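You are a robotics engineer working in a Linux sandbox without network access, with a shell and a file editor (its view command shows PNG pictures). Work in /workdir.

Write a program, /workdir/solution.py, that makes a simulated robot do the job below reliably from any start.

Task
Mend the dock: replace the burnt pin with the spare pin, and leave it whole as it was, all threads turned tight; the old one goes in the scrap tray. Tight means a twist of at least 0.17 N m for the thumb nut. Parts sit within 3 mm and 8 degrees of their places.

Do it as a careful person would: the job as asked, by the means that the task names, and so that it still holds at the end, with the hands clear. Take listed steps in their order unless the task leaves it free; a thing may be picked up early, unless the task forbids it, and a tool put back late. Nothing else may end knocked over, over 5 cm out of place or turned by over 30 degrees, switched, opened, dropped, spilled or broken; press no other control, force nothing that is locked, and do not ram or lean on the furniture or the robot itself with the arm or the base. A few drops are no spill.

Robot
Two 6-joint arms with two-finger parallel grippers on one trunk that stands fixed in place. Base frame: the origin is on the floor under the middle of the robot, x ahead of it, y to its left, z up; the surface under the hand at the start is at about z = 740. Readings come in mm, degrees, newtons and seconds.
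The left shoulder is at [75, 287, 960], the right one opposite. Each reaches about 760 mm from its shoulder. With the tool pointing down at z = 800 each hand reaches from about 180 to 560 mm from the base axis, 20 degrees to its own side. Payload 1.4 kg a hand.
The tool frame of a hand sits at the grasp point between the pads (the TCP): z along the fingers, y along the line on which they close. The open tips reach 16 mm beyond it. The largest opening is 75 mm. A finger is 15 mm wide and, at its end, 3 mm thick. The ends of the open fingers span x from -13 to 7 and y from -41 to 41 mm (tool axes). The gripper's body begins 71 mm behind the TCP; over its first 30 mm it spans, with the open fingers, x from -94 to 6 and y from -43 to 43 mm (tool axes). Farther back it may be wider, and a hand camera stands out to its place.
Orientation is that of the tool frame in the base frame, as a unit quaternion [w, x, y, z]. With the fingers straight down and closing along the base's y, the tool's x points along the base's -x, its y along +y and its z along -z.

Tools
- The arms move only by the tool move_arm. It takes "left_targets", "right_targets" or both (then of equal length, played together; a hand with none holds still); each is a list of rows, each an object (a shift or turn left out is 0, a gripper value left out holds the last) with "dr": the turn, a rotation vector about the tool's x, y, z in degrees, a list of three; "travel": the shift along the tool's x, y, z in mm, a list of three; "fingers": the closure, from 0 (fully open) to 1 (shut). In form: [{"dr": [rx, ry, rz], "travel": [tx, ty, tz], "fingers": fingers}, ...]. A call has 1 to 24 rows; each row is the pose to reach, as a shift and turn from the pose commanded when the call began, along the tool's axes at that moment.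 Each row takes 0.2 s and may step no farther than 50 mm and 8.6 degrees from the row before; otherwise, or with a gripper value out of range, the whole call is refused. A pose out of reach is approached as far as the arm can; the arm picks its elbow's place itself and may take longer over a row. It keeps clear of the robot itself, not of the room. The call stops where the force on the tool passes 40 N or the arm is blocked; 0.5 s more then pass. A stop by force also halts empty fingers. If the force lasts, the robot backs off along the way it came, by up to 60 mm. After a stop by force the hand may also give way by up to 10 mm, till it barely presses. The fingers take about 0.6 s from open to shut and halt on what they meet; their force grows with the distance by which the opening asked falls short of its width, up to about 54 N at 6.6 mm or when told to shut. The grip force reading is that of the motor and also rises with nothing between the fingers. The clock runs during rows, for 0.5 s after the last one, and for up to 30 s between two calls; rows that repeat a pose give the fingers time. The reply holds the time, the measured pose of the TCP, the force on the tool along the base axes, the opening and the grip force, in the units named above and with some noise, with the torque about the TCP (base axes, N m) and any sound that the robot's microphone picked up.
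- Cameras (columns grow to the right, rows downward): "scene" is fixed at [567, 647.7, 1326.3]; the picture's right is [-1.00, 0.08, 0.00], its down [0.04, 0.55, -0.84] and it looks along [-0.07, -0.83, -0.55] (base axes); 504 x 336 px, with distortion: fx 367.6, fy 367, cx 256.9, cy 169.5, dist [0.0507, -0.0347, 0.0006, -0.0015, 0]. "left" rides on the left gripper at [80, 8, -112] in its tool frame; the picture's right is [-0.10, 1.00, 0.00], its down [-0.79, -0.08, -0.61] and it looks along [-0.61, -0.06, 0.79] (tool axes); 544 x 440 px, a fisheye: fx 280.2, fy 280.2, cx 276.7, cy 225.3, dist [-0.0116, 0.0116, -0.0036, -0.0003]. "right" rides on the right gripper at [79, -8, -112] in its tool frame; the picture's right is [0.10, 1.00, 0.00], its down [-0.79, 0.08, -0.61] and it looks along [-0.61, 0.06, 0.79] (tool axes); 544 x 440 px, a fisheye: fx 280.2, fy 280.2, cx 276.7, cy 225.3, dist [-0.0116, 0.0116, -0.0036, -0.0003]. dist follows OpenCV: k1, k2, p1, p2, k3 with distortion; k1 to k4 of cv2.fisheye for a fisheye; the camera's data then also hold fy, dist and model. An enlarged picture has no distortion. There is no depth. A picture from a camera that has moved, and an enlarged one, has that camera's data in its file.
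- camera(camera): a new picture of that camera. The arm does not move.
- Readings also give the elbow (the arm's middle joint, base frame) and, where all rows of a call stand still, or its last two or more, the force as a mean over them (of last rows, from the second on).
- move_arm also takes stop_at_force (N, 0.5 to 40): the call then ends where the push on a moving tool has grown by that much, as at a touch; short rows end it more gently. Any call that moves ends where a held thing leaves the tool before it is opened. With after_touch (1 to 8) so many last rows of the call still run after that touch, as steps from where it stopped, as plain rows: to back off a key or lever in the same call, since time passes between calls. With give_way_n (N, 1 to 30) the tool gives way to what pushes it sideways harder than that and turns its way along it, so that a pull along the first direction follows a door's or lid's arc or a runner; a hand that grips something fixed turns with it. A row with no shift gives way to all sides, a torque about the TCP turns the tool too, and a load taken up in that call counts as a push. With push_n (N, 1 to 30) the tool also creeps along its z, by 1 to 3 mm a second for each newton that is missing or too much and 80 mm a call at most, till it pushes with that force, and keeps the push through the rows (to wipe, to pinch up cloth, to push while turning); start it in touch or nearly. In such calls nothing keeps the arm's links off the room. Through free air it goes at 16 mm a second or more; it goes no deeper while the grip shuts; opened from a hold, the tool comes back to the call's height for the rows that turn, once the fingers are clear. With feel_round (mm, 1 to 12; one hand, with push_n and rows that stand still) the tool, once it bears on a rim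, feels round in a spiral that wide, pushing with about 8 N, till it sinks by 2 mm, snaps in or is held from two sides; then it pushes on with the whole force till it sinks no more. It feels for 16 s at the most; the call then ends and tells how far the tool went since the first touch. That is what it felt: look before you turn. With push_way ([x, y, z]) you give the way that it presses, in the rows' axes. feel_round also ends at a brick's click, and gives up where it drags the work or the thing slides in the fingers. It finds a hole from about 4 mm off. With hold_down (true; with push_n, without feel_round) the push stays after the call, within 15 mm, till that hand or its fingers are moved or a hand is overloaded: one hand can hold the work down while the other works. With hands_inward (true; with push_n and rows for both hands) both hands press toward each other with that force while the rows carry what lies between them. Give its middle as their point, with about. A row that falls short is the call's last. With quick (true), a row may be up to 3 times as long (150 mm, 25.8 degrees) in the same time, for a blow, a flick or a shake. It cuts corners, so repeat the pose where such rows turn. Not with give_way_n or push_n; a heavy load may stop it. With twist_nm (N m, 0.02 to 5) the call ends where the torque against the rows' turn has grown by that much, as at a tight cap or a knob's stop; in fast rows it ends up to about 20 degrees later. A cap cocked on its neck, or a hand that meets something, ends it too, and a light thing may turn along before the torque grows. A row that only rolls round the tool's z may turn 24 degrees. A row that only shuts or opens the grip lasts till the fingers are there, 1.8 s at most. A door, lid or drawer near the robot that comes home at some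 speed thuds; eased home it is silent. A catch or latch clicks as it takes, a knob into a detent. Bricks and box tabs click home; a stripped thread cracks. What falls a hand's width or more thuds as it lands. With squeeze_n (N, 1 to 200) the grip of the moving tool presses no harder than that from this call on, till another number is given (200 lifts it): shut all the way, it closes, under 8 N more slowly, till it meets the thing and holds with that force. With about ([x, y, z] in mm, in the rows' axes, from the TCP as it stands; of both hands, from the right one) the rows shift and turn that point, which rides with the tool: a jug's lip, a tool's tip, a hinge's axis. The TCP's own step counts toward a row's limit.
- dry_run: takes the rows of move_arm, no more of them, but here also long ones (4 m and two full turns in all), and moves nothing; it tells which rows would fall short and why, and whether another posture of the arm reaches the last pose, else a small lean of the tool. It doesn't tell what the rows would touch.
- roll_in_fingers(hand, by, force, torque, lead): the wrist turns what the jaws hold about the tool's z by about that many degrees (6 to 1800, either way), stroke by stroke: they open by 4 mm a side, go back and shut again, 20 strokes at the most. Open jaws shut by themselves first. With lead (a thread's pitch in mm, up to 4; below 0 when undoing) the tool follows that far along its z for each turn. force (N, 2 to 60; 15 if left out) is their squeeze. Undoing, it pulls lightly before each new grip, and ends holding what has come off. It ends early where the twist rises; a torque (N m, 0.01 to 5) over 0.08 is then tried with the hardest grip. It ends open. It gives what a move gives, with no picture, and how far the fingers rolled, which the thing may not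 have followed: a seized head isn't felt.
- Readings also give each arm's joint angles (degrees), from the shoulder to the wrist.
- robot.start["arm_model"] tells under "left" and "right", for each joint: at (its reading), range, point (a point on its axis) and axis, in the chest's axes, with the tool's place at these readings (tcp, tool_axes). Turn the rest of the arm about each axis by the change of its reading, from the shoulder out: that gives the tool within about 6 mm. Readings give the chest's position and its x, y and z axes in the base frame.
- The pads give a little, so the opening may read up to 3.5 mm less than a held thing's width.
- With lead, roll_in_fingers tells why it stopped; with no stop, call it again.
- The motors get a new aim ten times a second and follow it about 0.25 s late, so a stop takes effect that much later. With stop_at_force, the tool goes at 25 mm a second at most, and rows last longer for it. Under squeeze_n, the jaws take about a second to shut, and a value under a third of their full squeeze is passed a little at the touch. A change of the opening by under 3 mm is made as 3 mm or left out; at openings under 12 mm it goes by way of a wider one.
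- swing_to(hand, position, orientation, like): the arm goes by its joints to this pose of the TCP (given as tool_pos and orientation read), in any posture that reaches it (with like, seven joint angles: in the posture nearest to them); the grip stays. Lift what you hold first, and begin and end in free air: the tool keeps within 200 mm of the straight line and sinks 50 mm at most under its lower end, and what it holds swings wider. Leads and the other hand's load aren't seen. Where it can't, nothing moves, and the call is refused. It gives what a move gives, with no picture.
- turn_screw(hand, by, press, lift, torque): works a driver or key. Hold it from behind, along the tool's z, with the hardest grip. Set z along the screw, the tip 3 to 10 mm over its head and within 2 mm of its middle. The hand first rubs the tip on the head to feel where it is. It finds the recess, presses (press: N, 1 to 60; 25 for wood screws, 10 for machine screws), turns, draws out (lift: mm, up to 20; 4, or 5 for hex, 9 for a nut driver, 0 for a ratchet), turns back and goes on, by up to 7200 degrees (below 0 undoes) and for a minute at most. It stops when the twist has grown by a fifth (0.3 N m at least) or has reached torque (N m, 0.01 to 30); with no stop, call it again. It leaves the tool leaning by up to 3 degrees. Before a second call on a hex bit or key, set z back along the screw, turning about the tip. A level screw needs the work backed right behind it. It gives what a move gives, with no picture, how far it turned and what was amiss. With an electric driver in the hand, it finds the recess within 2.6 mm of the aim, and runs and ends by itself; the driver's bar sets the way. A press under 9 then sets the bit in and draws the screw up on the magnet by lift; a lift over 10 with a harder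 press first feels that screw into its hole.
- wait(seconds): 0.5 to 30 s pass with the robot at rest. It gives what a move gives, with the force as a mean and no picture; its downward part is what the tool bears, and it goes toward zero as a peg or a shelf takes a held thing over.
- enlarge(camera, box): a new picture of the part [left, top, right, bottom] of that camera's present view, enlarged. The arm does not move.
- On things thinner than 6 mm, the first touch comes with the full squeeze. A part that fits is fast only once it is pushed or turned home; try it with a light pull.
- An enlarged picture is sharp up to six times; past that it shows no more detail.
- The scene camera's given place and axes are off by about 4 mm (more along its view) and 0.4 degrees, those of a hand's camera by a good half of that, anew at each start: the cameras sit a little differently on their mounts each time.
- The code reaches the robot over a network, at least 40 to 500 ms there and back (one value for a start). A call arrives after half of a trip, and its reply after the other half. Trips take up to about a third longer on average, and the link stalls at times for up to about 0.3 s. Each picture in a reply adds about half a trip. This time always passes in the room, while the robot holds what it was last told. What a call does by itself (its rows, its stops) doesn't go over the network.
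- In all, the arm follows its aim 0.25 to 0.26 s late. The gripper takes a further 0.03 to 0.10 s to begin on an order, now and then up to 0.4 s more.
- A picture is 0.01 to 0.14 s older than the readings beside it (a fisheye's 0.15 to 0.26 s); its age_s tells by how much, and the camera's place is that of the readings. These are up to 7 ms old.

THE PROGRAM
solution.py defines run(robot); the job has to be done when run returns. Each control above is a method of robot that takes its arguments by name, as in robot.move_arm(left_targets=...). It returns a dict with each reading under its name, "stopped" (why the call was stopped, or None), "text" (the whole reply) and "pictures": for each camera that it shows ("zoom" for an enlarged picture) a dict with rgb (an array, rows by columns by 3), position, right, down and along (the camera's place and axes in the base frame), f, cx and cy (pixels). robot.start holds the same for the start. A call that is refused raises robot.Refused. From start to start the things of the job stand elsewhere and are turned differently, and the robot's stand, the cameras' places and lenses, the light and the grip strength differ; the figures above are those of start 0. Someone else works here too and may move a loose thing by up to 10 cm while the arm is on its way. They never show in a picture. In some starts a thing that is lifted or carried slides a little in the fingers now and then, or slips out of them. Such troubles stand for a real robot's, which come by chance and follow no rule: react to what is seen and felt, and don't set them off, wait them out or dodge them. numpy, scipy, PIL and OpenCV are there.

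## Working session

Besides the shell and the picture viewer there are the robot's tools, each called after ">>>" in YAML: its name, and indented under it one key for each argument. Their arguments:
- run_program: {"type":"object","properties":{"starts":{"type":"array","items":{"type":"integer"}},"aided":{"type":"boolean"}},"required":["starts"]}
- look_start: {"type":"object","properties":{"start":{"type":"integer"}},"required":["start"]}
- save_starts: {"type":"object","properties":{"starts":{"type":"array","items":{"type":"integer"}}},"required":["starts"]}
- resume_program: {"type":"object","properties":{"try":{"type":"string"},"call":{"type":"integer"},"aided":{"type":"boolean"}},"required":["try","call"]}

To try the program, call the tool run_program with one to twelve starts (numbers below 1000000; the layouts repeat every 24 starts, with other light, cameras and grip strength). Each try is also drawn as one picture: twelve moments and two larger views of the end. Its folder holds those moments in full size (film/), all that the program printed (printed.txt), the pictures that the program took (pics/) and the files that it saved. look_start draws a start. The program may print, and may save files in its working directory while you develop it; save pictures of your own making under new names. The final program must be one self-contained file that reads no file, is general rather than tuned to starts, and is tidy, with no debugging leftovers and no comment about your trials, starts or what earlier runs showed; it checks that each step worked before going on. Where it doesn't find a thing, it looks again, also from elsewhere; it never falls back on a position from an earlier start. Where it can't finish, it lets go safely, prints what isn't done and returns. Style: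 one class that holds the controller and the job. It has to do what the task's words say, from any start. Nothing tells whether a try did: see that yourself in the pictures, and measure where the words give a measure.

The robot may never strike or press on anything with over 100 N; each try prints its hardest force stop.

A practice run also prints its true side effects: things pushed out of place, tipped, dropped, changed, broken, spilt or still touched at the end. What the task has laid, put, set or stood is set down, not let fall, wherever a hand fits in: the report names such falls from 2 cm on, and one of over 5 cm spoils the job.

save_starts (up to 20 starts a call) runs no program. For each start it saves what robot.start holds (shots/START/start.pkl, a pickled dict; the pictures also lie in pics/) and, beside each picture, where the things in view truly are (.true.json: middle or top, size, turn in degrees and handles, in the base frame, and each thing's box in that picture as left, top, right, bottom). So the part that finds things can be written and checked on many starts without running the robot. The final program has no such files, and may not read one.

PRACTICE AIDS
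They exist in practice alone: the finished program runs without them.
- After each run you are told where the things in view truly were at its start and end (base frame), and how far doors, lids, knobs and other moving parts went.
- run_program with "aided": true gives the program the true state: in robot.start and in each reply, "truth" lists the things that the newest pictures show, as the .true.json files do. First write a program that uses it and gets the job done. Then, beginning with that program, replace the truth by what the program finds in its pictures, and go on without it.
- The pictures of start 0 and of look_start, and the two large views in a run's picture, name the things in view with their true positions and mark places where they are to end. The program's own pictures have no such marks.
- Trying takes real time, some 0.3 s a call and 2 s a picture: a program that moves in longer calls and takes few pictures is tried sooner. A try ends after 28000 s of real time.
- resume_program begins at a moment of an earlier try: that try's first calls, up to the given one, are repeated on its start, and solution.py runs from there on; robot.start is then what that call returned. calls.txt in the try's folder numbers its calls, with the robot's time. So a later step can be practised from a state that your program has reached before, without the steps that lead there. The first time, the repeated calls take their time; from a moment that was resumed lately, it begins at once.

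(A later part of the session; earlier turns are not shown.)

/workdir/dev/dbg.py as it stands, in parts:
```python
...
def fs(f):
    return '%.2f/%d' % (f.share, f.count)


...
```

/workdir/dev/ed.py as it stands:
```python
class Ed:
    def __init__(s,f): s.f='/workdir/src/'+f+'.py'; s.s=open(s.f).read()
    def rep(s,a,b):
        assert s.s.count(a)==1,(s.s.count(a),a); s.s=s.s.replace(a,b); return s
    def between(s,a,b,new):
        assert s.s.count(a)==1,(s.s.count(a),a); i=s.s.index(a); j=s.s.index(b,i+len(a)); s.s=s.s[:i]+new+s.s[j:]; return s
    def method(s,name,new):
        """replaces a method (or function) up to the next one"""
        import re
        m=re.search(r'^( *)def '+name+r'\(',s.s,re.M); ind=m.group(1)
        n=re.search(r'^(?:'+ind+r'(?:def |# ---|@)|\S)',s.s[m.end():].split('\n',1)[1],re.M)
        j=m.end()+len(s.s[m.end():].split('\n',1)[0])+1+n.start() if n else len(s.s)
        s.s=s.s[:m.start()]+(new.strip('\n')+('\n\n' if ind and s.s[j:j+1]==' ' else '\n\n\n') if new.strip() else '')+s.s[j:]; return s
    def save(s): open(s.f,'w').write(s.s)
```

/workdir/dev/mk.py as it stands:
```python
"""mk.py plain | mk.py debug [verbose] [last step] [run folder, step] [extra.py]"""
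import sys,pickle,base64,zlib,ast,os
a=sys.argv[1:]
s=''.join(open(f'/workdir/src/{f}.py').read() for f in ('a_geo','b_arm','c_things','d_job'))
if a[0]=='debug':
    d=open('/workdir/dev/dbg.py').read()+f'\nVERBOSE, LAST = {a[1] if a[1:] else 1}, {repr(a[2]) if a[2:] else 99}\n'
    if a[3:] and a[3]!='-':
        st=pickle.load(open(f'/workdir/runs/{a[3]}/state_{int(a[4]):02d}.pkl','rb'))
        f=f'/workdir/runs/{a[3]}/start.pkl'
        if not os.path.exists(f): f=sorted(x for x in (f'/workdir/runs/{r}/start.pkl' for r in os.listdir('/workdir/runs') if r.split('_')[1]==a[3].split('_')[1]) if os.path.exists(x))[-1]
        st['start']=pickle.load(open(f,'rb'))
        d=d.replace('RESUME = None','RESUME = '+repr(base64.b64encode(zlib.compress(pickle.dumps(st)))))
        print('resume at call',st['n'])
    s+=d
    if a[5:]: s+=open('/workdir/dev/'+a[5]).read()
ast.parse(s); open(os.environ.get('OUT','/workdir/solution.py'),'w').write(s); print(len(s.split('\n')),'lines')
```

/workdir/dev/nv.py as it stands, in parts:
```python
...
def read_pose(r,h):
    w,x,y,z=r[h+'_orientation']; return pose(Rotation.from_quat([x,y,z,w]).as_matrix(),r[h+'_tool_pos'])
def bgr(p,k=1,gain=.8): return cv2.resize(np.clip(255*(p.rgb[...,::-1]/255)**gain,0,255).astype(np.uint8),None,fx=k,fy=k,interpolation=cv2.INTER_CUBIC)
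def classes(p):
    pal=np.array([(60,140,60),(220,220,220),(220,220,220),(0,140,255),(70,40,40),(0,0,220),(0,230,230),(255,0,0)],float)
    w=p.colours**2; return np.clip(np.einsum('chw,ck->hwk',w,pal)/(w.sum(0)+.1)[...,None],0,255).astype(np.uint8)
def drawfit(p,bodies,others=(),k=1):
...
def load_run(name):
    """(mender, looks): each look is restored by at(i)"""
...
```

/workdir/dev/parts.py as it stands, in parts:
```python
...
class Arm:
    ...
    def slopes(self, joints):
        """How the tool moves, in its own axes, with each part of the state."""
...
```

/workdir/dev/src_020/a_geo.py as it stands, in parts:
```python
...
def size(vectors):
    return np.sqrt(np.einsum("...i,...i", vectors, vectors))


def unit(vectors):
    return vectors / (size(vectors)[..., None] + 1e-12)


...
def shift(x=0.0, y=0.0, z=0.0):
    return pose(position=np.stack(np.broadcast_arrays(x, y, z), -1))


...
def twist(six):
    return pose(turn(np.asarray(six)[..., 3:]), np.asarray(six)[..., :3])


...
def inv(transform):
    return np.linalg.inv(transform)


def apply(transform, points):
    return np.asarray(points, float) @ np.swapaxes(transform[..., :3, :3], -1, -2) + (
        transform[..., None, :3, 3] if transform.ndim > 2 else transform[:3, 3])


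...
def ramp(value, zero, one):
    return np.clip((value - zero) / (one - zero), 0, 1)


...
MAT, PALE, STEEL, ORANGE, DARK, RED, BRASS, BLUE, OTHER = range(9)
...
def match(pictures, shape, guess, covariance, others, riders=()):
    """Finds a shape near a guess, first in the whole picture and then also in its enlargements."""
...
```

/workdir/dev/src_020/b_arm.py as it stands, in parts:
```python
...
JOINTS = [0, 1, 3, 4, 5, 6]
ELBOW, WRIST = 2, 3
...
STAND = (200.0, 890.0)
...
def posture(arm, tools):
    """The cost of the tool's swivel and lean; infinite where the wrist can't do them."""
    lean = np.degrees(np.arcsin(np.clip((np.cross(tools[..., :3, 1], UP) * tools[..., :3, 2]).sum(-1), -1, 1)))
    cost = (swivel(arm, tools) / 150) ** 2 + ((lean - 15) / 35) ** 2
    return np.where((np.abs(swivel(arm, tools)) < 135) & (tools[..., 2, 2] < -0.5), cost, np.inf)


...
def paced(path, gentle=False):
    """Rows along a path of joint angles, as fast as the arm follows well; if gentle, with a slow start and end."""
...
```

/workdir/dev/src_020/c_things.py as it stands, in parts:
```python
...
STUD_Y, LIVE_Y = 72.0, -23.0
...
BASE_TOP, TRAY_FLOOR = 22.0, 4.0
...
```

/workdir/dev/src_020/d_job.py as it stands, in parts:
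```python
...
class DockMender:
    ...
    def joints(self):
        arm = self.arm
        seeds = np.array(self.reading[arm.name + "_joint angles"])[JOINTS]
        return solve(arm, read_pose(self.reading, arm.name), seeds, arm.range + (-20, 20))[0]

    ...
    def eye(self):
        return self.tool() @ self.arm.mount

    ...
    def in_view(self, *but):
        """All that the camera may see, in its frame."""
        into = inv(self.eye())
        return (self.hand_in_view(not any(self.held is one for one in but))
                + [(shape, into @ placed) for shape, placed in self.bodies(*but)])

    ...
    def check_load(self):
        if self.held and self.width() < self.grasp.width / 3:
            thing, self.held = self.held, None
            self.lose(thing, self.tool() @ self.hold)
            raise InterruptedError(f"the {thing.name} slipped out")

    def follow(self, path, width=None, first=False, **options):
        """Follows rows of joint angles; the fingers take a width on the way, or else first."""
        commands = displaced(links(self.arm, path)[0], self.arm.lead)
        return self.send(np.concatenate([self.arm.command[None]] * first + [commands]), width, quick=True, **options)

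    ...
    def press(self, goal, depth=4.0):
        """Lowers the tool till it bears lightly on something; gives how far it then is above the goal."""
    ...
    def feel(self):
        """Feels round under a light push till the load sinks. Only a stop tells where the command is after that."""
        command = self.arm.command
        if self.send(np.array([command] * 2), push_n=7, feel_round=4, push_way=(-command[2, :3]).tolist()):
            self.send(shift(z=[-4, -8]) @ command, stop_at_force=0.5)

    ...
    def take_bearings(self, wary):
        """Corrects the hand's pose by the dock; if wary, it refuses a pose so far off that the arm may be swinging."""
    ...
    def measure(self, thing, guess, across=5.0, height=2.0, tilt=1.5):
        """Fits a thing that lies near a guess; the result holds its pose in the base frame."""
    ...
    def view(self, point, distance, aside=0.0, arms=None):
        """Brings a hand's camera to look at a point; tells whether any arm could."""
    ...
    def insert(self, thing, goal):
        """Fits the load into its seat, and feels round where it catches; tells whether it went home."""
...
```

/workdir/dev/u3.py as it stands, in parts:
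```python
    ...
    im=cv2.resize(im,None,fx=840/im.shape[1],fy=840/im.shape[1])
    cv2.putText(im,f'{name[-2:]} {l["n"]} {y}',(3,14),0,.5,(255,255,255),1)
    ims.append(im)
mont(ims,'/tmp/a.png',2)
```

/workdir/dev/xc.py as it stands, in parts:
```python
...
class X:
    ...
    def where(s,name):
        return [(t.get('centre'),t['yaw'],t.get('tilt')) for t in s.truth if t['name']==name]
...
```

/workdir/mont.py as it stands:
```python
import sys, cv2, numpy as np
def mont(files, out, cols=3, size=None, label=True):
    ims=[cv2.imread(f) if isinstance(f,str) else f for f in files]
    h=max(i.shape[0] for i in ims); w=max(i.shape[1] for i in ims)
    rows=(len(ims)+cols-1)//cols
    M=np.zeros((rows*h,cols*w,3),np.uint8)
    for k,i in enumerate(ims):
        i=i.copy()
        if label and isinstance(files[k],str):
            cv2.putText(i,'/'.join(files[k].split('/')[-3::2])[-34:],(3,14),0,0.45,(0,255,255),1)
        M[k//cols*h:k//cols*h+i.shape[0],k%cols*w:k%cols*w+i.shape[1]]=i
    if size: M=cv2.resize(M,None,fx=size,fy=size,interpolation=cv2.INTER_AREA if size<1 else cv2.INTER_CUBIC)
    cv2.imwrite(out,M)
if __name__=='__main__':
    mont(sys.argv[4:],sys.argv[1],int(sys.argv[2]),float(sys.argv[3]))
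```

```bash
cd /workdir/dev; cat mock.py; grep -n "STEEL" -r ../src *.py | cut -c1-160
```

```text
"""Kinematic stand-in for the robot: no physics, only enough to exercise the program."""
import sys,os,pickle,subprocess
os.environ['OUT']=f'/tmp/sol_{os.getpid()}.py'; os.environ['OMP_NUM_THREADS']='1'; os.environ['OPENBLAS_NUM_THREADS']='1'
subprocess.run(['python3','/workdir/dev/mk.py','debug',os.environ.get('V','1')],stdout=subprocess.DEVNULL)
exec(compile(open(os.environ['OUT']).read(),os.environ['OUT'],'exec'))
os.makedirs('/tmp/mock',exist_ok=True); os.chdir('/tmp/mock')
RGB=np.array([(80,112,97),(185,190,185),(150,152,150),(170,105,45),(40,42,42),(150,38,35),(135,115,50),(48,80,140),(45,47,47)],float)
class Mock:
    class Refused(Exception): pass
    def __init__(s,dock,spare,seed=0,mirror=1,yaw=0):
        s.rng=np.random.default_rng(seed); S=pickle.load(open('/workdir/shots/0/start.pkl','rb')); s.S=S; s.clock=0.
        s.arms={h:arm_of(h,S) for h in ('right','left')}
        for a in s.arms.values():
            a.state[:9]=s.rng.normal(0,[.5,.5,.5,3,3,3,8,8,3]); a.q=a.home*1.; a.w=75.; a.held=None; a.mount=a.mount@twist(s.rng.normal(0,[2,2,2,.2,.2,.2])); a.read=a.command
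        s.w=DockMender(Record(start=S)); s.w.set_dock(shift(*dock,TABLE)@spin(yaw)); s.w.spare.pose=shift(*spare,TABLE); s.w.tray.pose=shift(dock[0]+60,dock[1]+300*mirror,TABLE)
        for n in s.w.nuts: n.h=0.
        s.start={**S,**s.reply()}; s.hook=lambda s,a:None; s.worst=99
    def true(s,a): return rough_pose(a,a.q)
    def reply(s,text=''):
        r=dict(clock=s.clock,stopped=None,text=text)
        for h,a in s.arms.items():
            q=np.zeros(7); q[JOINTS]=a.q
            r.update({h+'_tool_pos':a.read[:3,3].round(1).tolist(),h+'_orientation':np.roll(Rotation.from_matrix(a.read[:3,:3]).as_quat(),1).round(3).tolist(),h+'_joint angles':q.tolist(),h+'_width':a.w,h+'_wrist_force':[0,0,0.],h+'_ft_torque':[0,0,getattr(a,'tq',0.)]})
        return r
    def wait(s,seconds): s.clock+=seconds; return s.reply()
    def floor(s,t,P):
        L=inv(s.w.dock)@P; low=apply(P,t.shape.points)[:,2].min()
        if abs(L[0,3])<55 and abs(L[1,3])<100 and t.seat is not None:
            seat=t.seat if t.shape is not NUT else shift(0,np.sign(L[1,3])*72,76)
            return TABLE+(seat[2,3] if size((L-seat)[:2,3])<1.3 else t.seat[2,3]+t.entry)-low
        return TABLE+(4 if size((P-s.w.tray.pose)[:2,3])<50 else 0)-low
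    def move_arm(s,quick=False,squeeze_n=None,twist_nm=None,push_n=None,feel_round=None,push_way=None,stop_at_force=None,**k):
        (key,rows),=k.items(); a=s.arms[key.split('_')[0]]; assert 1<=len(rows)<=24; base=a.command; prev=base; s.clock+=.5; a.tq=0.
        for r in rows:
            c=base@twist(r['travel']+r['dr']); d=twist_of(inv(prev)@c); prev=c; s.clock+=.2
            if size(d[:3])>(150 if quick else 50) or size(d[3:])>(25.8 if quick else 8.6): raise s.Refused('step %s'%d)
        for r in rows:
            a.command=base@twist(r['travel']+r['dr']); old=s.true(a); goal=shift(z=-2)@a.command
            a.q,miss=solve(a,goal,a.q,a.range)
            if miss>1: a.read=a.command=links(a,a.q)[0]; return s.reply('out of reach %s'%a.q)
            t=a.held
            if t is not None and t.shape is NUT and t.h is not None:
                T=s.true(a); t.h+=wrap(bearing(T[:3,1])-bearing(old[:3,1]))/360
                a.tq=max(-3.6*t.h,0)
                if twist_nm and a.tq>twist_nm: a.read=a.command=links(a,a.q)[0]; return {**s.reply(),'stopped':'twist'}
                t.h=float(min(t.h,6)); t.pose=shift(*t.pose[:2,3],TABLE+70+max(t.h,0)); up=(T@a.hold-t.pose)[2,3]
                if up>3 and t.h>=5.9: t.h=None
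                elif up>3: a.q=solve(a,shift(z=3-up)@goal,a.q,a.range)[0]
            if t is not None and not(t.shape is NUT and t.h is not None):
                up=s.floor(t,s.true(a)@a.hold)
                if up>0: a.q=solve(a,shift(z=up)@goal,a.q,a.range)[0]
                t.pose=s.true(a)@a.hold
            a.read=links(a,a.q)[0]
            if 'fingers' in r:
                w=75*(1-r['fingers'])
                if t is not None and w>a.gw:
                    a.held=None
                    if t.shape is NUT and abs((inv(s.w.dock)@t.pose)[2,3]-76)<1.5 and t.h is None: t.h=6.
                elif t is None and w<a.w:
                    for t,g in [(t,g) for t in s.w.things[:-1] for g in t.grasps]:
                        Q=inv(s.true(a))@t.pose@g.sites; P=Q[:,:3,3]-PAD
                        if w<g.width<a.w and ((size(P)<9)&(abs(Q[:,1,1])>.9)).any():
                            if t.round and not(t.shape is NUT and t.h is not None): t.pose=shift(*(-P[0,1]*s.true(a)[:3,1]))@t.pose
                            a.gw=g.width; a.held=t; a.hold=inv(s.true(a))@t.pose; break
                a.w=w if a.held is None else a.gw-.4
            g=s.w.clearance(gripper(round(a.w)),s.true(a)[None],5,a.held)[0]
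            if g<0: print('MOCK collision %.1f'%g,s.true(a)[:3,3])
            s.hook(s,a)
        return s.reply()
    def render(s,a,rays,shape):
        into=inv(s.true(a)@a.mount); bodies=[(gripper(round(a.w,1)),inv(a.mount))]+[(sh,into@p) for sh,p in s.w.bodies()]
        depth,col=cast(bodies,rays); rgb=RGB[col]; P=apply(inv(into@s.w.bridge.pose),rays*depth[:,None])
        for y in (0,-23,72,-72): rgb[(col==ORANGE)&(np.hypot(P[:,0],P[:,1]-y)<4)]=20
        return np.clip(cv2.GaussianBlur(rgb.reshape(*shape,3),(0,0),.7)+s.rng.normal(0,2,(*shape,3)),0,255).astype(np.uint8)
    def camera(s,camera):
        s.a=s.arms[camera]; d=dict(s.S['pictures'][camera]); s.p=picture_of(d); v,u=grid(np.arange(440.),np.arange(544.))
        d['rgb']=s.render(s.a,rays_of(s.p,np.c_[u,v]),(440,544)); return dict(pictures={camera:d})
    def enlarge(s,camera,box):
        c=rays_of(s.p,np.array([[(box[0]+box[2])/2,(box[1]+box[3])/2]]))[0]; R=turn(np.degrees(np.cross(UP,c)*np.arccos(c[2])/size(np.cross(UP,c)))); N=300
        f=280*N/max(box[2]-box[0],box[3]-box[1]); v,u=grid(np.arange(N*1.),np.arange(N*1.)); A=s.p.axes@R
        return dict(pictures=dict(zoom=dict(rgb=s.render(s.a,unit(np.c_[(u-N/2)/f,(v-N/2)/f,1+0*u])@R.T,(N,N)),right=A[:,0],down=A[:,1],along=A[:,2],f=f,cx=N/2,cy=N/2)))
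    def report(s):
        for t in s.w.things: print('  TRUE',t.name,twist_of(inv(s.w.dock)@t.pose),getattr(t,'h',''))
if __name__=='__main__':
    a=[float(x) for x in sys.argv[1:]]
    r=Mock(a[:2],a[2:4],0,*a[4:]); run(r); r.report()
../src/a_geo.py:126:MAT, PALE, STEEL, ORANGE, DARK, RED, BRASS, BLUE, OTHER = range(9)
../src/c_things.py:15:    hexagon = hull(np.c_[10 * np.cos(angles), y + 10 * np.sin(angles), heights], STEEL)
../src/c_things.py:16:    return hexagon, rod(3, 54, STUD_TOP, STEEL, y, 1.0)
```

```bash
cd /workdir/runs; sed -n 185,205p 020_start26/printed.txt | cut -c1-200;echo; sed -n 160,176p 020_start55/printed.txt | cut -c1-200; cd ../dev; export OMP_NUM_THREADS=1; cat > u6.py <<'E'
from nv import *
import nv,sys
ims=[]
for spec in sys.argv[1:]:
  name,ns=spec.split(':')
  m,L,at=load_run(name)
  m.say=lambda *a:None
  for n in map(int,ns.split(',')):
    l=at(n)
    for p in m.pictures:
        im=bgr(p); im=cv2.resize(im,None,fx=440/im.shape[0],fy=440/im.shape[0])
        cv2.putText(im,f'{name[-2:]} {l["n"]}',(3,14),0,.5,(255,255,255),1); ims.append(im)
mont(ims,'/tmp/a.png',4,0.8)
E
python3 u6.py 020_start26:334,345,352 020_start55:334,338
```

```text
 352   650 1053 r   measure first thumb nut 0.28/46 [-132.3    2.9    3.4   -6.2  -65.3   -9.7] by [ 1.   2.9 -2.9]
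 352   650 1053 r   ranked first thumb nut 39 [(0.25, [-6, -68, 55, -1, 1, 6]), (0.22, [21, -190, 13, -98, 42, 100])]
 352   650 1054 r   ranked first thumb nut 39 [(0.35, [53, -212, 13, -93, 47, 103]), (0.31, [55, -207, 13, -104, 27, 106])]
 353   650 1056 r   measure first thumb nut 0.24/15 [  57.5 -211.3   14.1  -38.4  -79.6  -41.2] by [4.4 0.5 0.8]
 353   650 1056 r   measure first thumb nut 0.22/12 [  59.5 -207.8   14.2  -26.6  -84.1  -28. ] by [ 4.2 -0.6  1.2]
 353   650 1056 r   ranked first thumb nut 39 [(0.28, [2, -229, 19, -65, 79, 68]), (0.25, [-6, -68, 55, -1, 1, 6])]
 353   650 1056 r travel p[-118.4   24.2  132.3] h84 l15 q [ 29  20 104  45  77 -54]
 356   656 1064 r   ranked first thumb nut 39 [(0.53, [-152, 26, 6, 59, 50, -85]), (0.5, [-164, 24, 7, 35, 62, -51])]
 357   656 1068 r   measure first thumb nut 0.35/59 [-152.3   28.7    1.2   46.9  -57.2   68.3] by [-0.6  2.8 -5.2]
 357   656 1068 r   measure first thumb nut 0.29/48 [-161.6   18.7   14.9   68.8  -38.6  105.4] by [ 2.1 -5.6  8.3]
 357   656 1068 r   measure first thumb nut 0.31/51 [-162.9   18.8   13.7   71.5  -36.7  108.7] by [ 5.5 -1.2  6.9]
 357   656 1068 r   measure first thumb nut 0.29/52 [-170.1   11.1   11.4   88.8  -14.8  137.3] by [ 0.8 -2.7  4.9]
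 357   656 1068 r   measure first thumb nut 0.30/49 [-157.9   21.3   13.8   60.4  -46.1   91.7] by [-0.  -5.3  7.5]
 357   656 1068 r   measure first thumb nut 0.28/50 [-145.9   21.    11.6   36.7  -57.6   57.6] by [-0.1 -3.1  5.5]
 357   656 1069 r   ranked first thumb nut 44 [(0.48, [-35, -16, 85, 115, 27, -116]), (0.47, [-38, -18, 90, 113, 27, -117])]
 358   656 1073 r   measure first thumb nut 0.26/27 [-28.3 -16.2  83.6  21.9 -89.1  21.5] by [ 6.4 -0.3 -1.8]
 358   656 1073 r   measure first thumb nut 0.31/34 [-33.3 -13.3  90.3  11.9 -88.1  12.1] by [5.  4.7 0.2]
 358   656 1073 r   measure first thumb nut 0.23/26 [-31.6 -22.   90.4 -11.2 -90.4 -11. ] by [ 4.5  2.3 -2.8]
 358   656 1073 r   measure first thumb nut 0.19/26 [-35.  -24.9  89.3  -7.1 -93.3  -6.7] by [ 3.7  4.5 -4.3]
 358   656 1073 r   measure first thumb nut 0.33/37 [-34.2 -16.4  91.7 -10.  -83.5 -11.2] by [3.3 3.6 2.5]
 358   656 1073 r   measure first thumb nut 0.16/20 [-35.4 -14.   85.3 -11.2 -71.6 -15.3] by [-1.   7.2 -4.4]

 304   575  933 r   lower ok 4 z [-4.7  0.7  1.4  0.4] miss [ 1.1 -0.6  0.4  0.1 -0.3 -0.1] lead [-2.6  1.3 -2.2] F[-0.5 -1.   0.7] T[0.01, 0.03, -0.02] w26.0
 306   578  937 r   rise 22 -> 18 True F[-1.2 -0.6 -1.9] T[0.02, -0.02, -0.02] w7.1
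 306   578  937 r travel p[-27.   42.2 130.1] h32 l7 q [ 14  37  80  53  87 -17]
 310   583  952 r   load ['0.97/295'] [-0.2  0.   0.3  0.3 -0.1 -0.4] at [ -0.3   3.8 106.8   0.1  -0.5   0.4]
 314   590  960 r   lower ok 4 z [ 2.3 -0.6  0.8 -0.2] miss [-0.8  0.4 -0.2 -0.1 -0.2  0.1] lead [-0.3  0.2 -0.2] F[ 1.  -0.4  0.1] T[0.02, 0.03, -0.02] w7.1
 318   591  971 r   load ['0.94/332'] [ 0.   0.2 -0.3  0.   0.  -0.1] at [ 0.6 -0.1 86.1  0.   0.3 -0. ]
 324   601  984 r   press -> -1.2 z [ 0.6 -0.9 -0.9 -1.7 -2.8] miss [-0.4  0.7 -2.8 -0.   0.1  0.1] F[-0.4 -0.4  2.2] T[0.04, -0.11, -0.04] w7.1
 324   601  984 r   insert True [ 0.4 -0.7 62.8  0.  -0.1 -0.1]
 329   606  993 r   measure ring 0.95/325 [ 0.3 -0.5 63.8 -0.  -0.1 -0.1] by [-0.1  0.3  0.9]
 329   606  993 r ===== put on and tighten the first thumb nut
 329   606  994 r plan first thumb nut right final cost 0.2 w24 from p[-114.4   43.    32.6] h17 l7 to p[ -2.3 -72.  108.1] h2 l7 tilt 0 0.7s
 329   606  994 r travel p[-114.4   43.    66.6] h17 l7 q [ 16  26 113  30  90   0]
 333   614 1007 r   measure first thumb nut 0.00/0 [-112.2   43.7    0.5    0.2   -0.    30.2] by [ 0. -0.  0.]
 333   614 1007 r   LOSE first thumb nut [-112.2   43.7    0.5    0.2   -0.    30.2] F[0.5 0.1 0.4] T[-0.02, -0.01, 0.0] w42.1
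 333   614 1007 r   ranked first thumb nut 39 [(0.82, [-107, 104, -2, -1, 4, -6]), (0.56, [-99, 121, 9, 66, 40, -91])]
 334   614 1010 r   measure first thumb nut 0.77/161 [-106.8  103.3    0.4    0.1    0.    -6.5] by [-0.2 -0.4  2.3]
 334   614 1011 r   measure first thumb nut 0.24/42 [-95.2 121.7   7.7  36.4 -61.6  53.4] by [ 3.6  0.4 -0.9]
```

View /tmp/a.png

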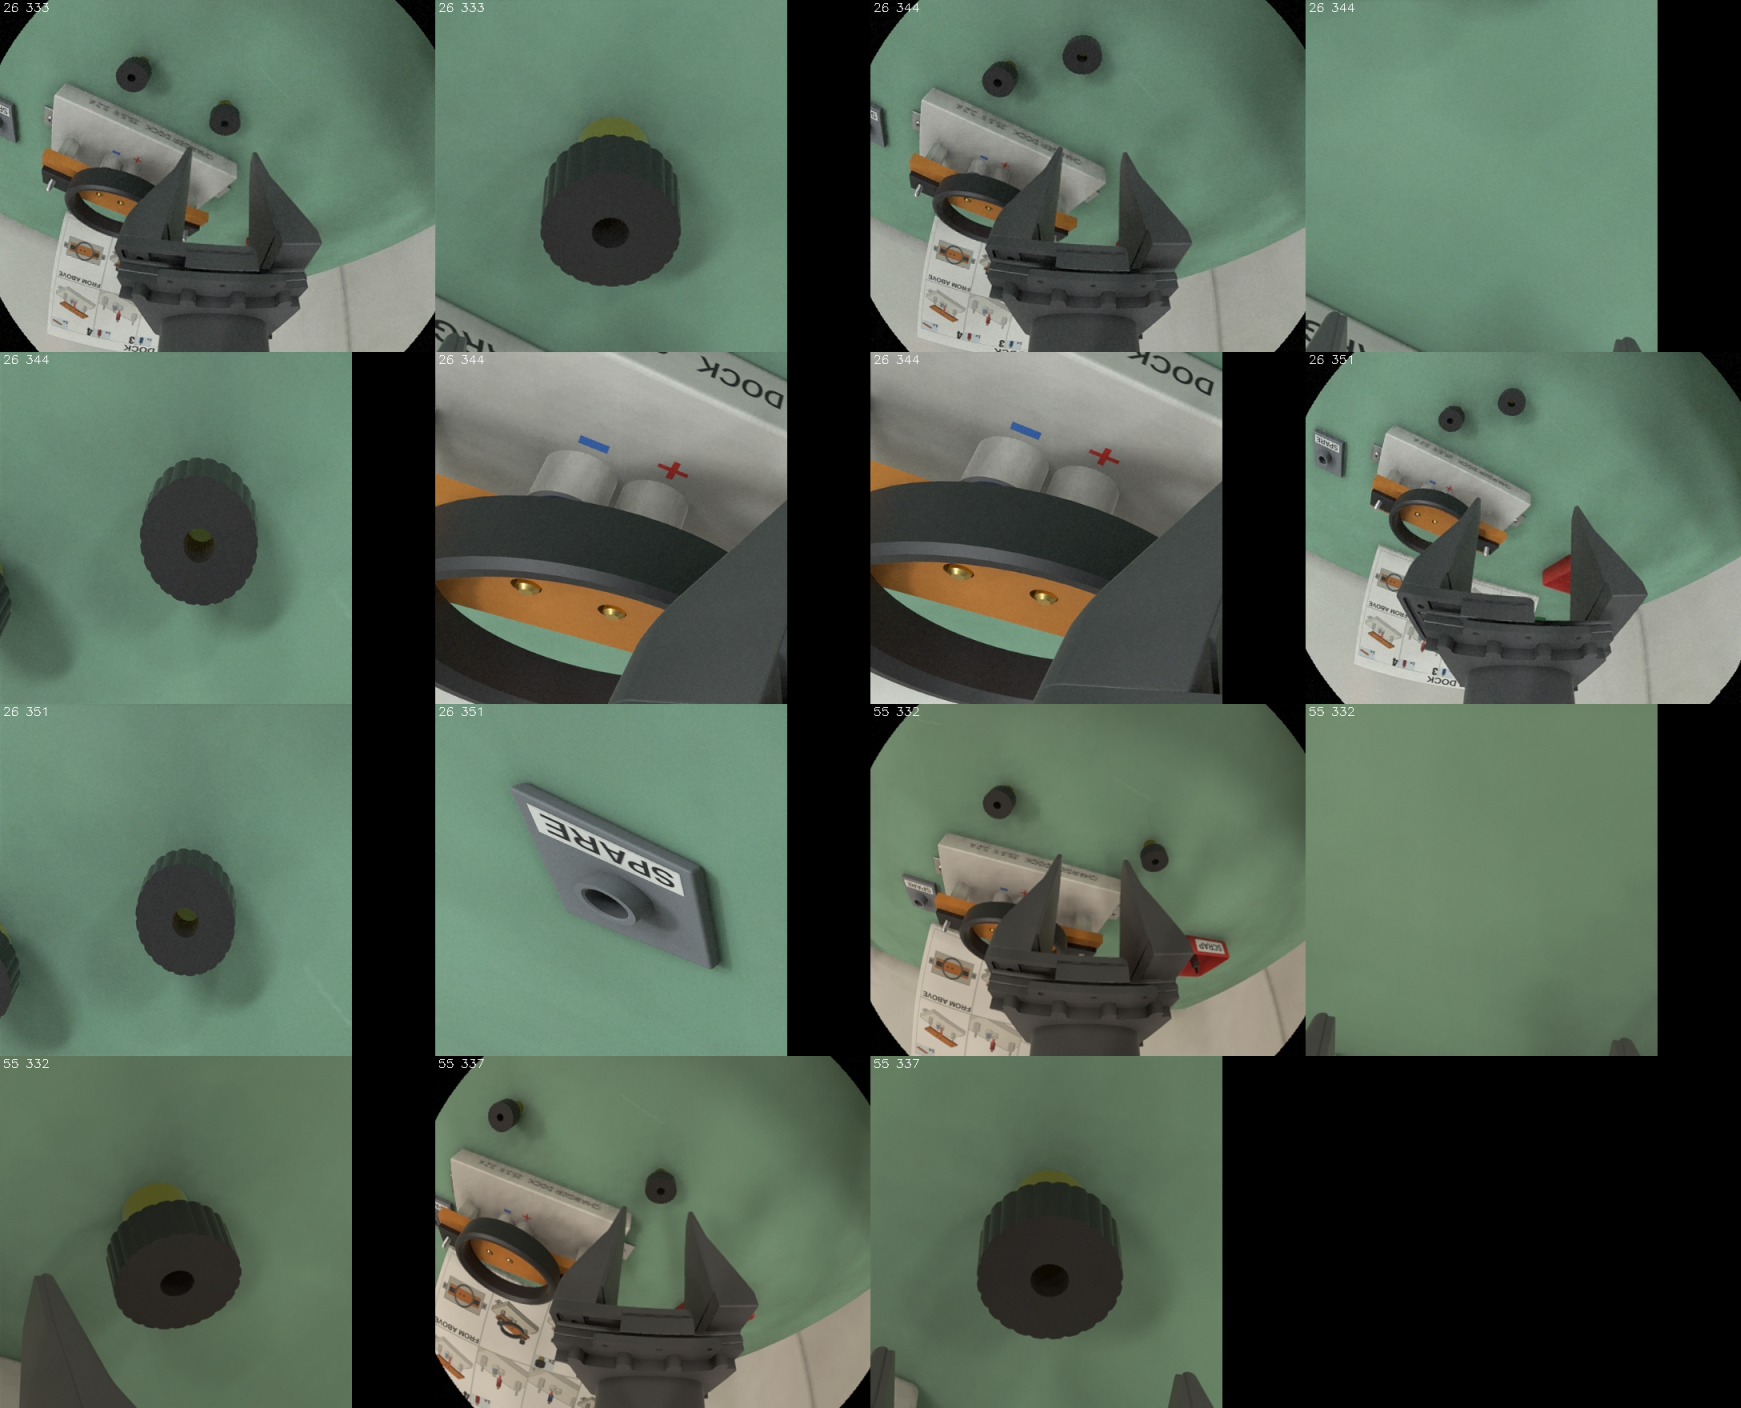

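```bash
cd /workdir/dev; cat > /tmp/e.py <<'E'
import sys; sys.path.insert(0,'/workdir/dev')
from ed import Ed
e=Ed('a_geo')
e.rep("MAT, PALE, STEEL, ORANGE, DARK, RED, BRASS, BLUE, OTHER = range(9)","MAT, PALE, ORANGE, DARK, RED, BRASS, BLUE, OTHER = range(8)")
e.rep("""        grey * ramp(bright, 0.55, 0.8),
        grey * ramp(bright, 0.55, 0.8),
""","""        grey * ramp(bright, 0.55, 0.8),
""")
e.rep("""    count = int(((np.abs(found - slopes @ step) < 1.3) & (sure > 0.3)).sum())
""","""    count = int(((np.abs(found - slopes @ step) < np.maximum(1.3, 0.3 * size(slopes[:, :3]))) & (sure > 0.3)).sum())
""")
e.save()
e=Ed('c_things')
e.rep("heights], STEEL)","heights], PALE)").rep("STUD_TOP, STEEL, y","STUD_TOP, PALE, y").save()
e=Ed('b_arm')
e.rep("""    cost = (2 * ramp(joints[..., ELBOW], 60, 10) ** 2 + ramp(joints[..., ELBOW], 110, 150)
            + 0.5 * ramp(joints[..., WRIST], 80, 86) + posture(arm, tools))
    back = apply(tools, np.array([(80, 0, -112), (-94, 0, -100)]))
    return np.where((misses < 0.3) & ((back[..., 0] > STAND[0]) | (back[..., 2] > STAND[1])).all(-1), cost, np.inf)
""","""    elbow, back = joints[..., ELBOW], apply(tools, np.array([(80, 0, -112), (-94, 0, -100)]))
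    cost = (6 * ramp(elbow, 60, STRETCHED) ** 3 + ramp(elbow, 110, 150) + 0.5 * ramp(joints[..., WRIST], 80, 86)
            + posture(arm, tools))
    off_stand = ((back[..., 0] > STAND[0]) | (back[..., 2] > STAND[1])).all(-1)
    return np.where((misses < 0.3) & (elbow > STRETCHED) & off_stand, cost, np.inf)
""")
e.rep("ELBOW, WRIST = 2, 3\n","ELBOW, WRIST = 2, 3\nSTRETCHED = 34.0\n").save()
e=Ed('d_job')
e.rep("""        if not self.follow(paced(best[1], True), width):
            raise InterruptedError("the arm was stopped on its way")
""","""        if not self.follow(paced(best[1], True), width):
            if "out of reach" in self.reading["text"]:
                self.refold()
            raise InterruptedError("the arm was stopped on its way")

    def refold(self):
        \"\"\"Swings an overstretched arm a little way back, into the posture with the elbow up.\"\"\"
        arm, like = self.arm, list(self.reading[self.arm.name + "_joint angles"])
        goal = read_pose(self.reading, arm.name) @ shift(z=-45)
        goal[:3, 3] += 20 * unit(arm.points[1] - goal[:3, 3])
        like[JOINTS[ELBOW]] = float(arm.home[ELBOW])
        self.reading = self.robot.swing_to(hand=arm.name, position=goal[:3, 3].tolist(), like=like,
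                                           orientation=np.roll(Rotation.from_matrix(goal[:3, :3]).as_quat(), 1).tolist())
        arm.command, arm.lead = goal, np.zeros(6)
        self.check_load()
""")
e.rep("""    def awkwardness(self, arm, thing, grasp, tools, rise):
        \"\"\"The cost of coming down to grips from that height: the arm's strain, and the want of room for the hand.\"\"\"
        costs = posture(arm, tools)
""","""    def misses_end(self, arm, tools):
        \"\"\"Whether an end of the dock lies beyond the top of the picture, for poses of the tool over the dock.\"\"\"
        ends = apply(inv(tools @ arm.mount) @ self.dock, [(0, -100, BASE_TOP), (0, 100, BASE_TOP)])
        return (ends[..., 1] < -0.9 * ends[..., 2]).any(-1) & (size((tools - self.dock)[:, :2, 3]) < STUD_Y)

    def awkwardness(self, arm, thing, grasp, tools, rise):
        \"\"\"The cost of coming down to grips from that height: the arm's strain, and the want of room for the hand.

        A bridge that is to go on hides the far end of the dock, so the near end should be in view.\"\"\"
        costs = posture(arm, tools)
        if thing is self.bridge and not thing.seated:
            costs += 4 * self.misses_end(arm, shift(z=thing.entry) @ tools)
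""")
e.rep("""        for _ in range(3):
            if self.press(tool) < 2.5:
                return True
            self.feel()
        return self.press(tool) < 2.5
""","""        above, before = self.press(tool), np.inf
        while 2.5 < above < before - 2:
            self.feel()
            above, before = self.press(tool), above
        return above <= 2.5
""")
e.rep("""\"\"\"Fits the load into its seat, and feels round where it catches; tells whether it went home.\"\"\"""","""\"\"\"Fits the load into its seat, and feels round as long as that gets it on; tells whether it went home.\"\"\"""")
e.save()
E
python3 /tmp/e.py; sed -i 's/(185,190,185),(150,152,150),/(185,190,185),/' mock.py; sed -i 's/(220,220,220),(220,220,220),/(220,220,220),/' nv.py; awk 'length>120' ../src/*.py
cat > u7.py <<'E'
from nv import *
import nv,sys
for name in sys.argv[1:]:
  m,L,at=load_run(name); m.say=lambda *a:None
  import re
  for line in open(f'/workdir/runs/{name}/printed.txt'):
    g=re.match(r' *(\d+) .* measure (first thumb nut|second thumb nut|burnt pin|spare pin) (\S+) \[(.*?)\]',line)
    if not g: continue
    n=int(g[1]); l=at(n); P=m.pictures
    m.pictures=P[:2]; m.take_bearings(False)
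    t=[t for t in m.things if t.name==g[2]][0]
    m.held=None
    r=m.measure(t,m.dock@twist([float(x) for x in g[4].split()]))
    print(name[-2:],n,g[2],g[3],'->',nv.fs(r),len(P),flush=True)
E
export OMP_NUM_THREADS=1; python3 u7.py 020_start26 020_start55 | awk '{print $1,$2,$3,$(NF-3),$(NF-1)}' | paste - - - - 
```

```text
                                           orientation=np.roll(Rotation.from_matrix(goal[:3, :3]).as_quat(), 1).tolist())
26 15 spare 0.90/128 0.81/38	26 15 spare 0.70/74 0.75/21	26 15 spare 0.71/75 0.83/25	26 15 spare 0.76/80 0.79/22
26 15 spare 0.66/64 0.67/8	26 63 first 0.87/103 0.97/115	26 67 first 0.85/141 0.97/160	26 86 first 0.71/161 0.79/178
26 120 second 0.90/157 0.98/173	26 124 second 0.80/166 0.91/190	26 144 second 0.70/155 0.85/188	26 195 burnt 0.77/104 0.79/107
26 224 burnt 0.56/128 0.57/129	26 229 spare 0.85/213 0.85/214	26 257 spare 0.68/123 0.69/124	26 334 first 0.73/164 0.82/183
26 345 first 0.00/0 0.00/0	26 346 first 0.31/62 0.44/21	26 346 first 0.31/60 0.46/22	26 346 first 0.32/63 0.52/25
26 346 first 0.58/78 0.81/26	26 346 first 0.29/57 0.44/21	26 346 first 0.31/61 0.42/20	26 347 first 0.10/8 0.27/4
26 347 first 0.12/10 0.25/4	26 348 first 0.16/16 0.44/7	26 348 first 0.16/11 0.50/8	26 348 first 0.12/9 0.53/8
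26 352 first 0.62/66 0.69/73	26 352 first 0.29/48 0.35/58	26 352 first 0.28/47 0.36/60	26 352 first 0.19/33 0.27/47
26 352 first 0.31/51 0.36/60	26 352 first 0.28/46 0.38/62	26 353 first 0.24/15 0.48/10	26 353 first 0.22/12 0.36/8
26 357 first 0.35/59 0.36/61	26 357 first 0.29/48 0.35/58	26 357 first 0.31/51 0.37/61	26 357 first 0.29/52 0.31/55
26 357 first 0.30/49 0.37/60	26 357 first 0.28/50 0.31/56	26 358 first 0.26/27 0.39/11	26 358 first 0.31/34 0.19/7
26 358 first 0.23/26 0.29/9	26 358 first 0.19/26 0.36/13	26 358 first 0.33/37 0.22/7	26 358 first 0.16/20 0.18/6
26 359 first 0.06/3 0.00/0	26 359 first 0.05/3 0.00/0	26 359 first 0.00/0 0.00/0	26 363 first 0.80/103 0.81/105
26 363 first 0.32/46 0.37/54	26 363 first 0.33/57 0.42/73	26 363 first 0.29/44 0.41/61	26 363 first 0.30/53 0.40/68
26 363 first 0.32/55 0.37/64	26 367 first 0.64/134 0.74/154	26 395 first 0.86/110 0.97/124	26 435 first 0.79/139 0.90/159
26 439 second 0.68/154 0.78/178	26 465 second 0.78/165 0.91/193	26 506 second 0.86/144 0.97/163	55 15 spare 0.24/20 0.24/10
55 15 spare 0.15/9 0.33/10	55 20 spare 0.22/25 0.22/11	55 20 spare 0.11/12 0.22/10	55 20 spare 0.07/4 0.27/4
55 20 spare 0.15/14 0.22/8	55 27 spare 0.76/96 0.86/36	55 27 spare 0.90/127 0.85/39	55 27 spare 0.72/91 0.86/36
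55 27 spare 0.65/83 0.80/35	55 27 spare 0.73/93 0.76/32	55 70 first 0.82/103 0.89/111	55 74 first 0.83/129 0.95/148
55 93 first 0.66/140 0.75/159	55 127 second 0.85/163 0.96/183	55 131 second 0.80/150 0.95/179	55 150 second 0.65/138 0.75/159
55 200 burnt 0.91/113 0.92/117	55 224 burnt 0.57/132 0.58/134	55 228 spare 0.85/223 0.88/234	55 260 spare 0.73/132 0.74/134
55 333 first 0.00/0 0.00/0	55 334 first 0.77/161 0.91/29	55 334 first 0.24/42 0.78/18	55 334 first 0.30/52 0.74/17
55 334 first 0.31/82 0.44/23	55 334 first 0.30/81 0.41/23	55 334 first 0.25/44 0.74/17	55 338 first 0.66/144 0.78/171
55 369 first 0.84/146 0.97/168	55 411 first 0.80/86 0.89/97	55 415 second 0.63/137 0.72/155	55 446 second 0.76/150 0.90/178
55 486 second 0.77/140 0.85/155			
```

```bash
cd /workdir/dev; cat > u8.py <<'E'
from nv import *
import nv,sys,re
ims=[]
for spec in sys.argv[1:]:
  name,ns=spec.split(':')
  m,L,at=load_run(name); m.say=lambda *a:None
  done=set()
  for line in open(f'/workdir/runs/{name}/printed.txt'):
    g=re.match(r' *(\d+) .* measure (first thumb nut|second thumb nut|burnt pin|spare pin) (\S+) \[(.*?)\]',line)
    if not g or g[1] not in ns.split(',') or g[1] in done: continue
    done.add(g[1])
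    n=int(g[1]); l=at(n); P=m.pictures
    m.pictures=P[:2]; m.take_bearings(False)
    t=[t for t in m.things if t.name==g[2]][0]
    m.held=None
    r=m.measure(t,m.dock@twist([float(x) for x in g[4].split()]))
    im=drawfit(P[1],[(t.shape,inv(m.eye())@r.pose)],m.in_view(t))
    cv2.putText(im,f'{name[-2:]} {n} {nv.fs(r)}',(3,14),0,.5,(255,255,255),1); ims.append(im)
mont(ims,'/tmp/a.png',3)
E
export OMP_NUM_THREADS=1; python3 u8.py 020_start26:352,367,224,257 020_start55:415,93
```

```text
(no output)
```

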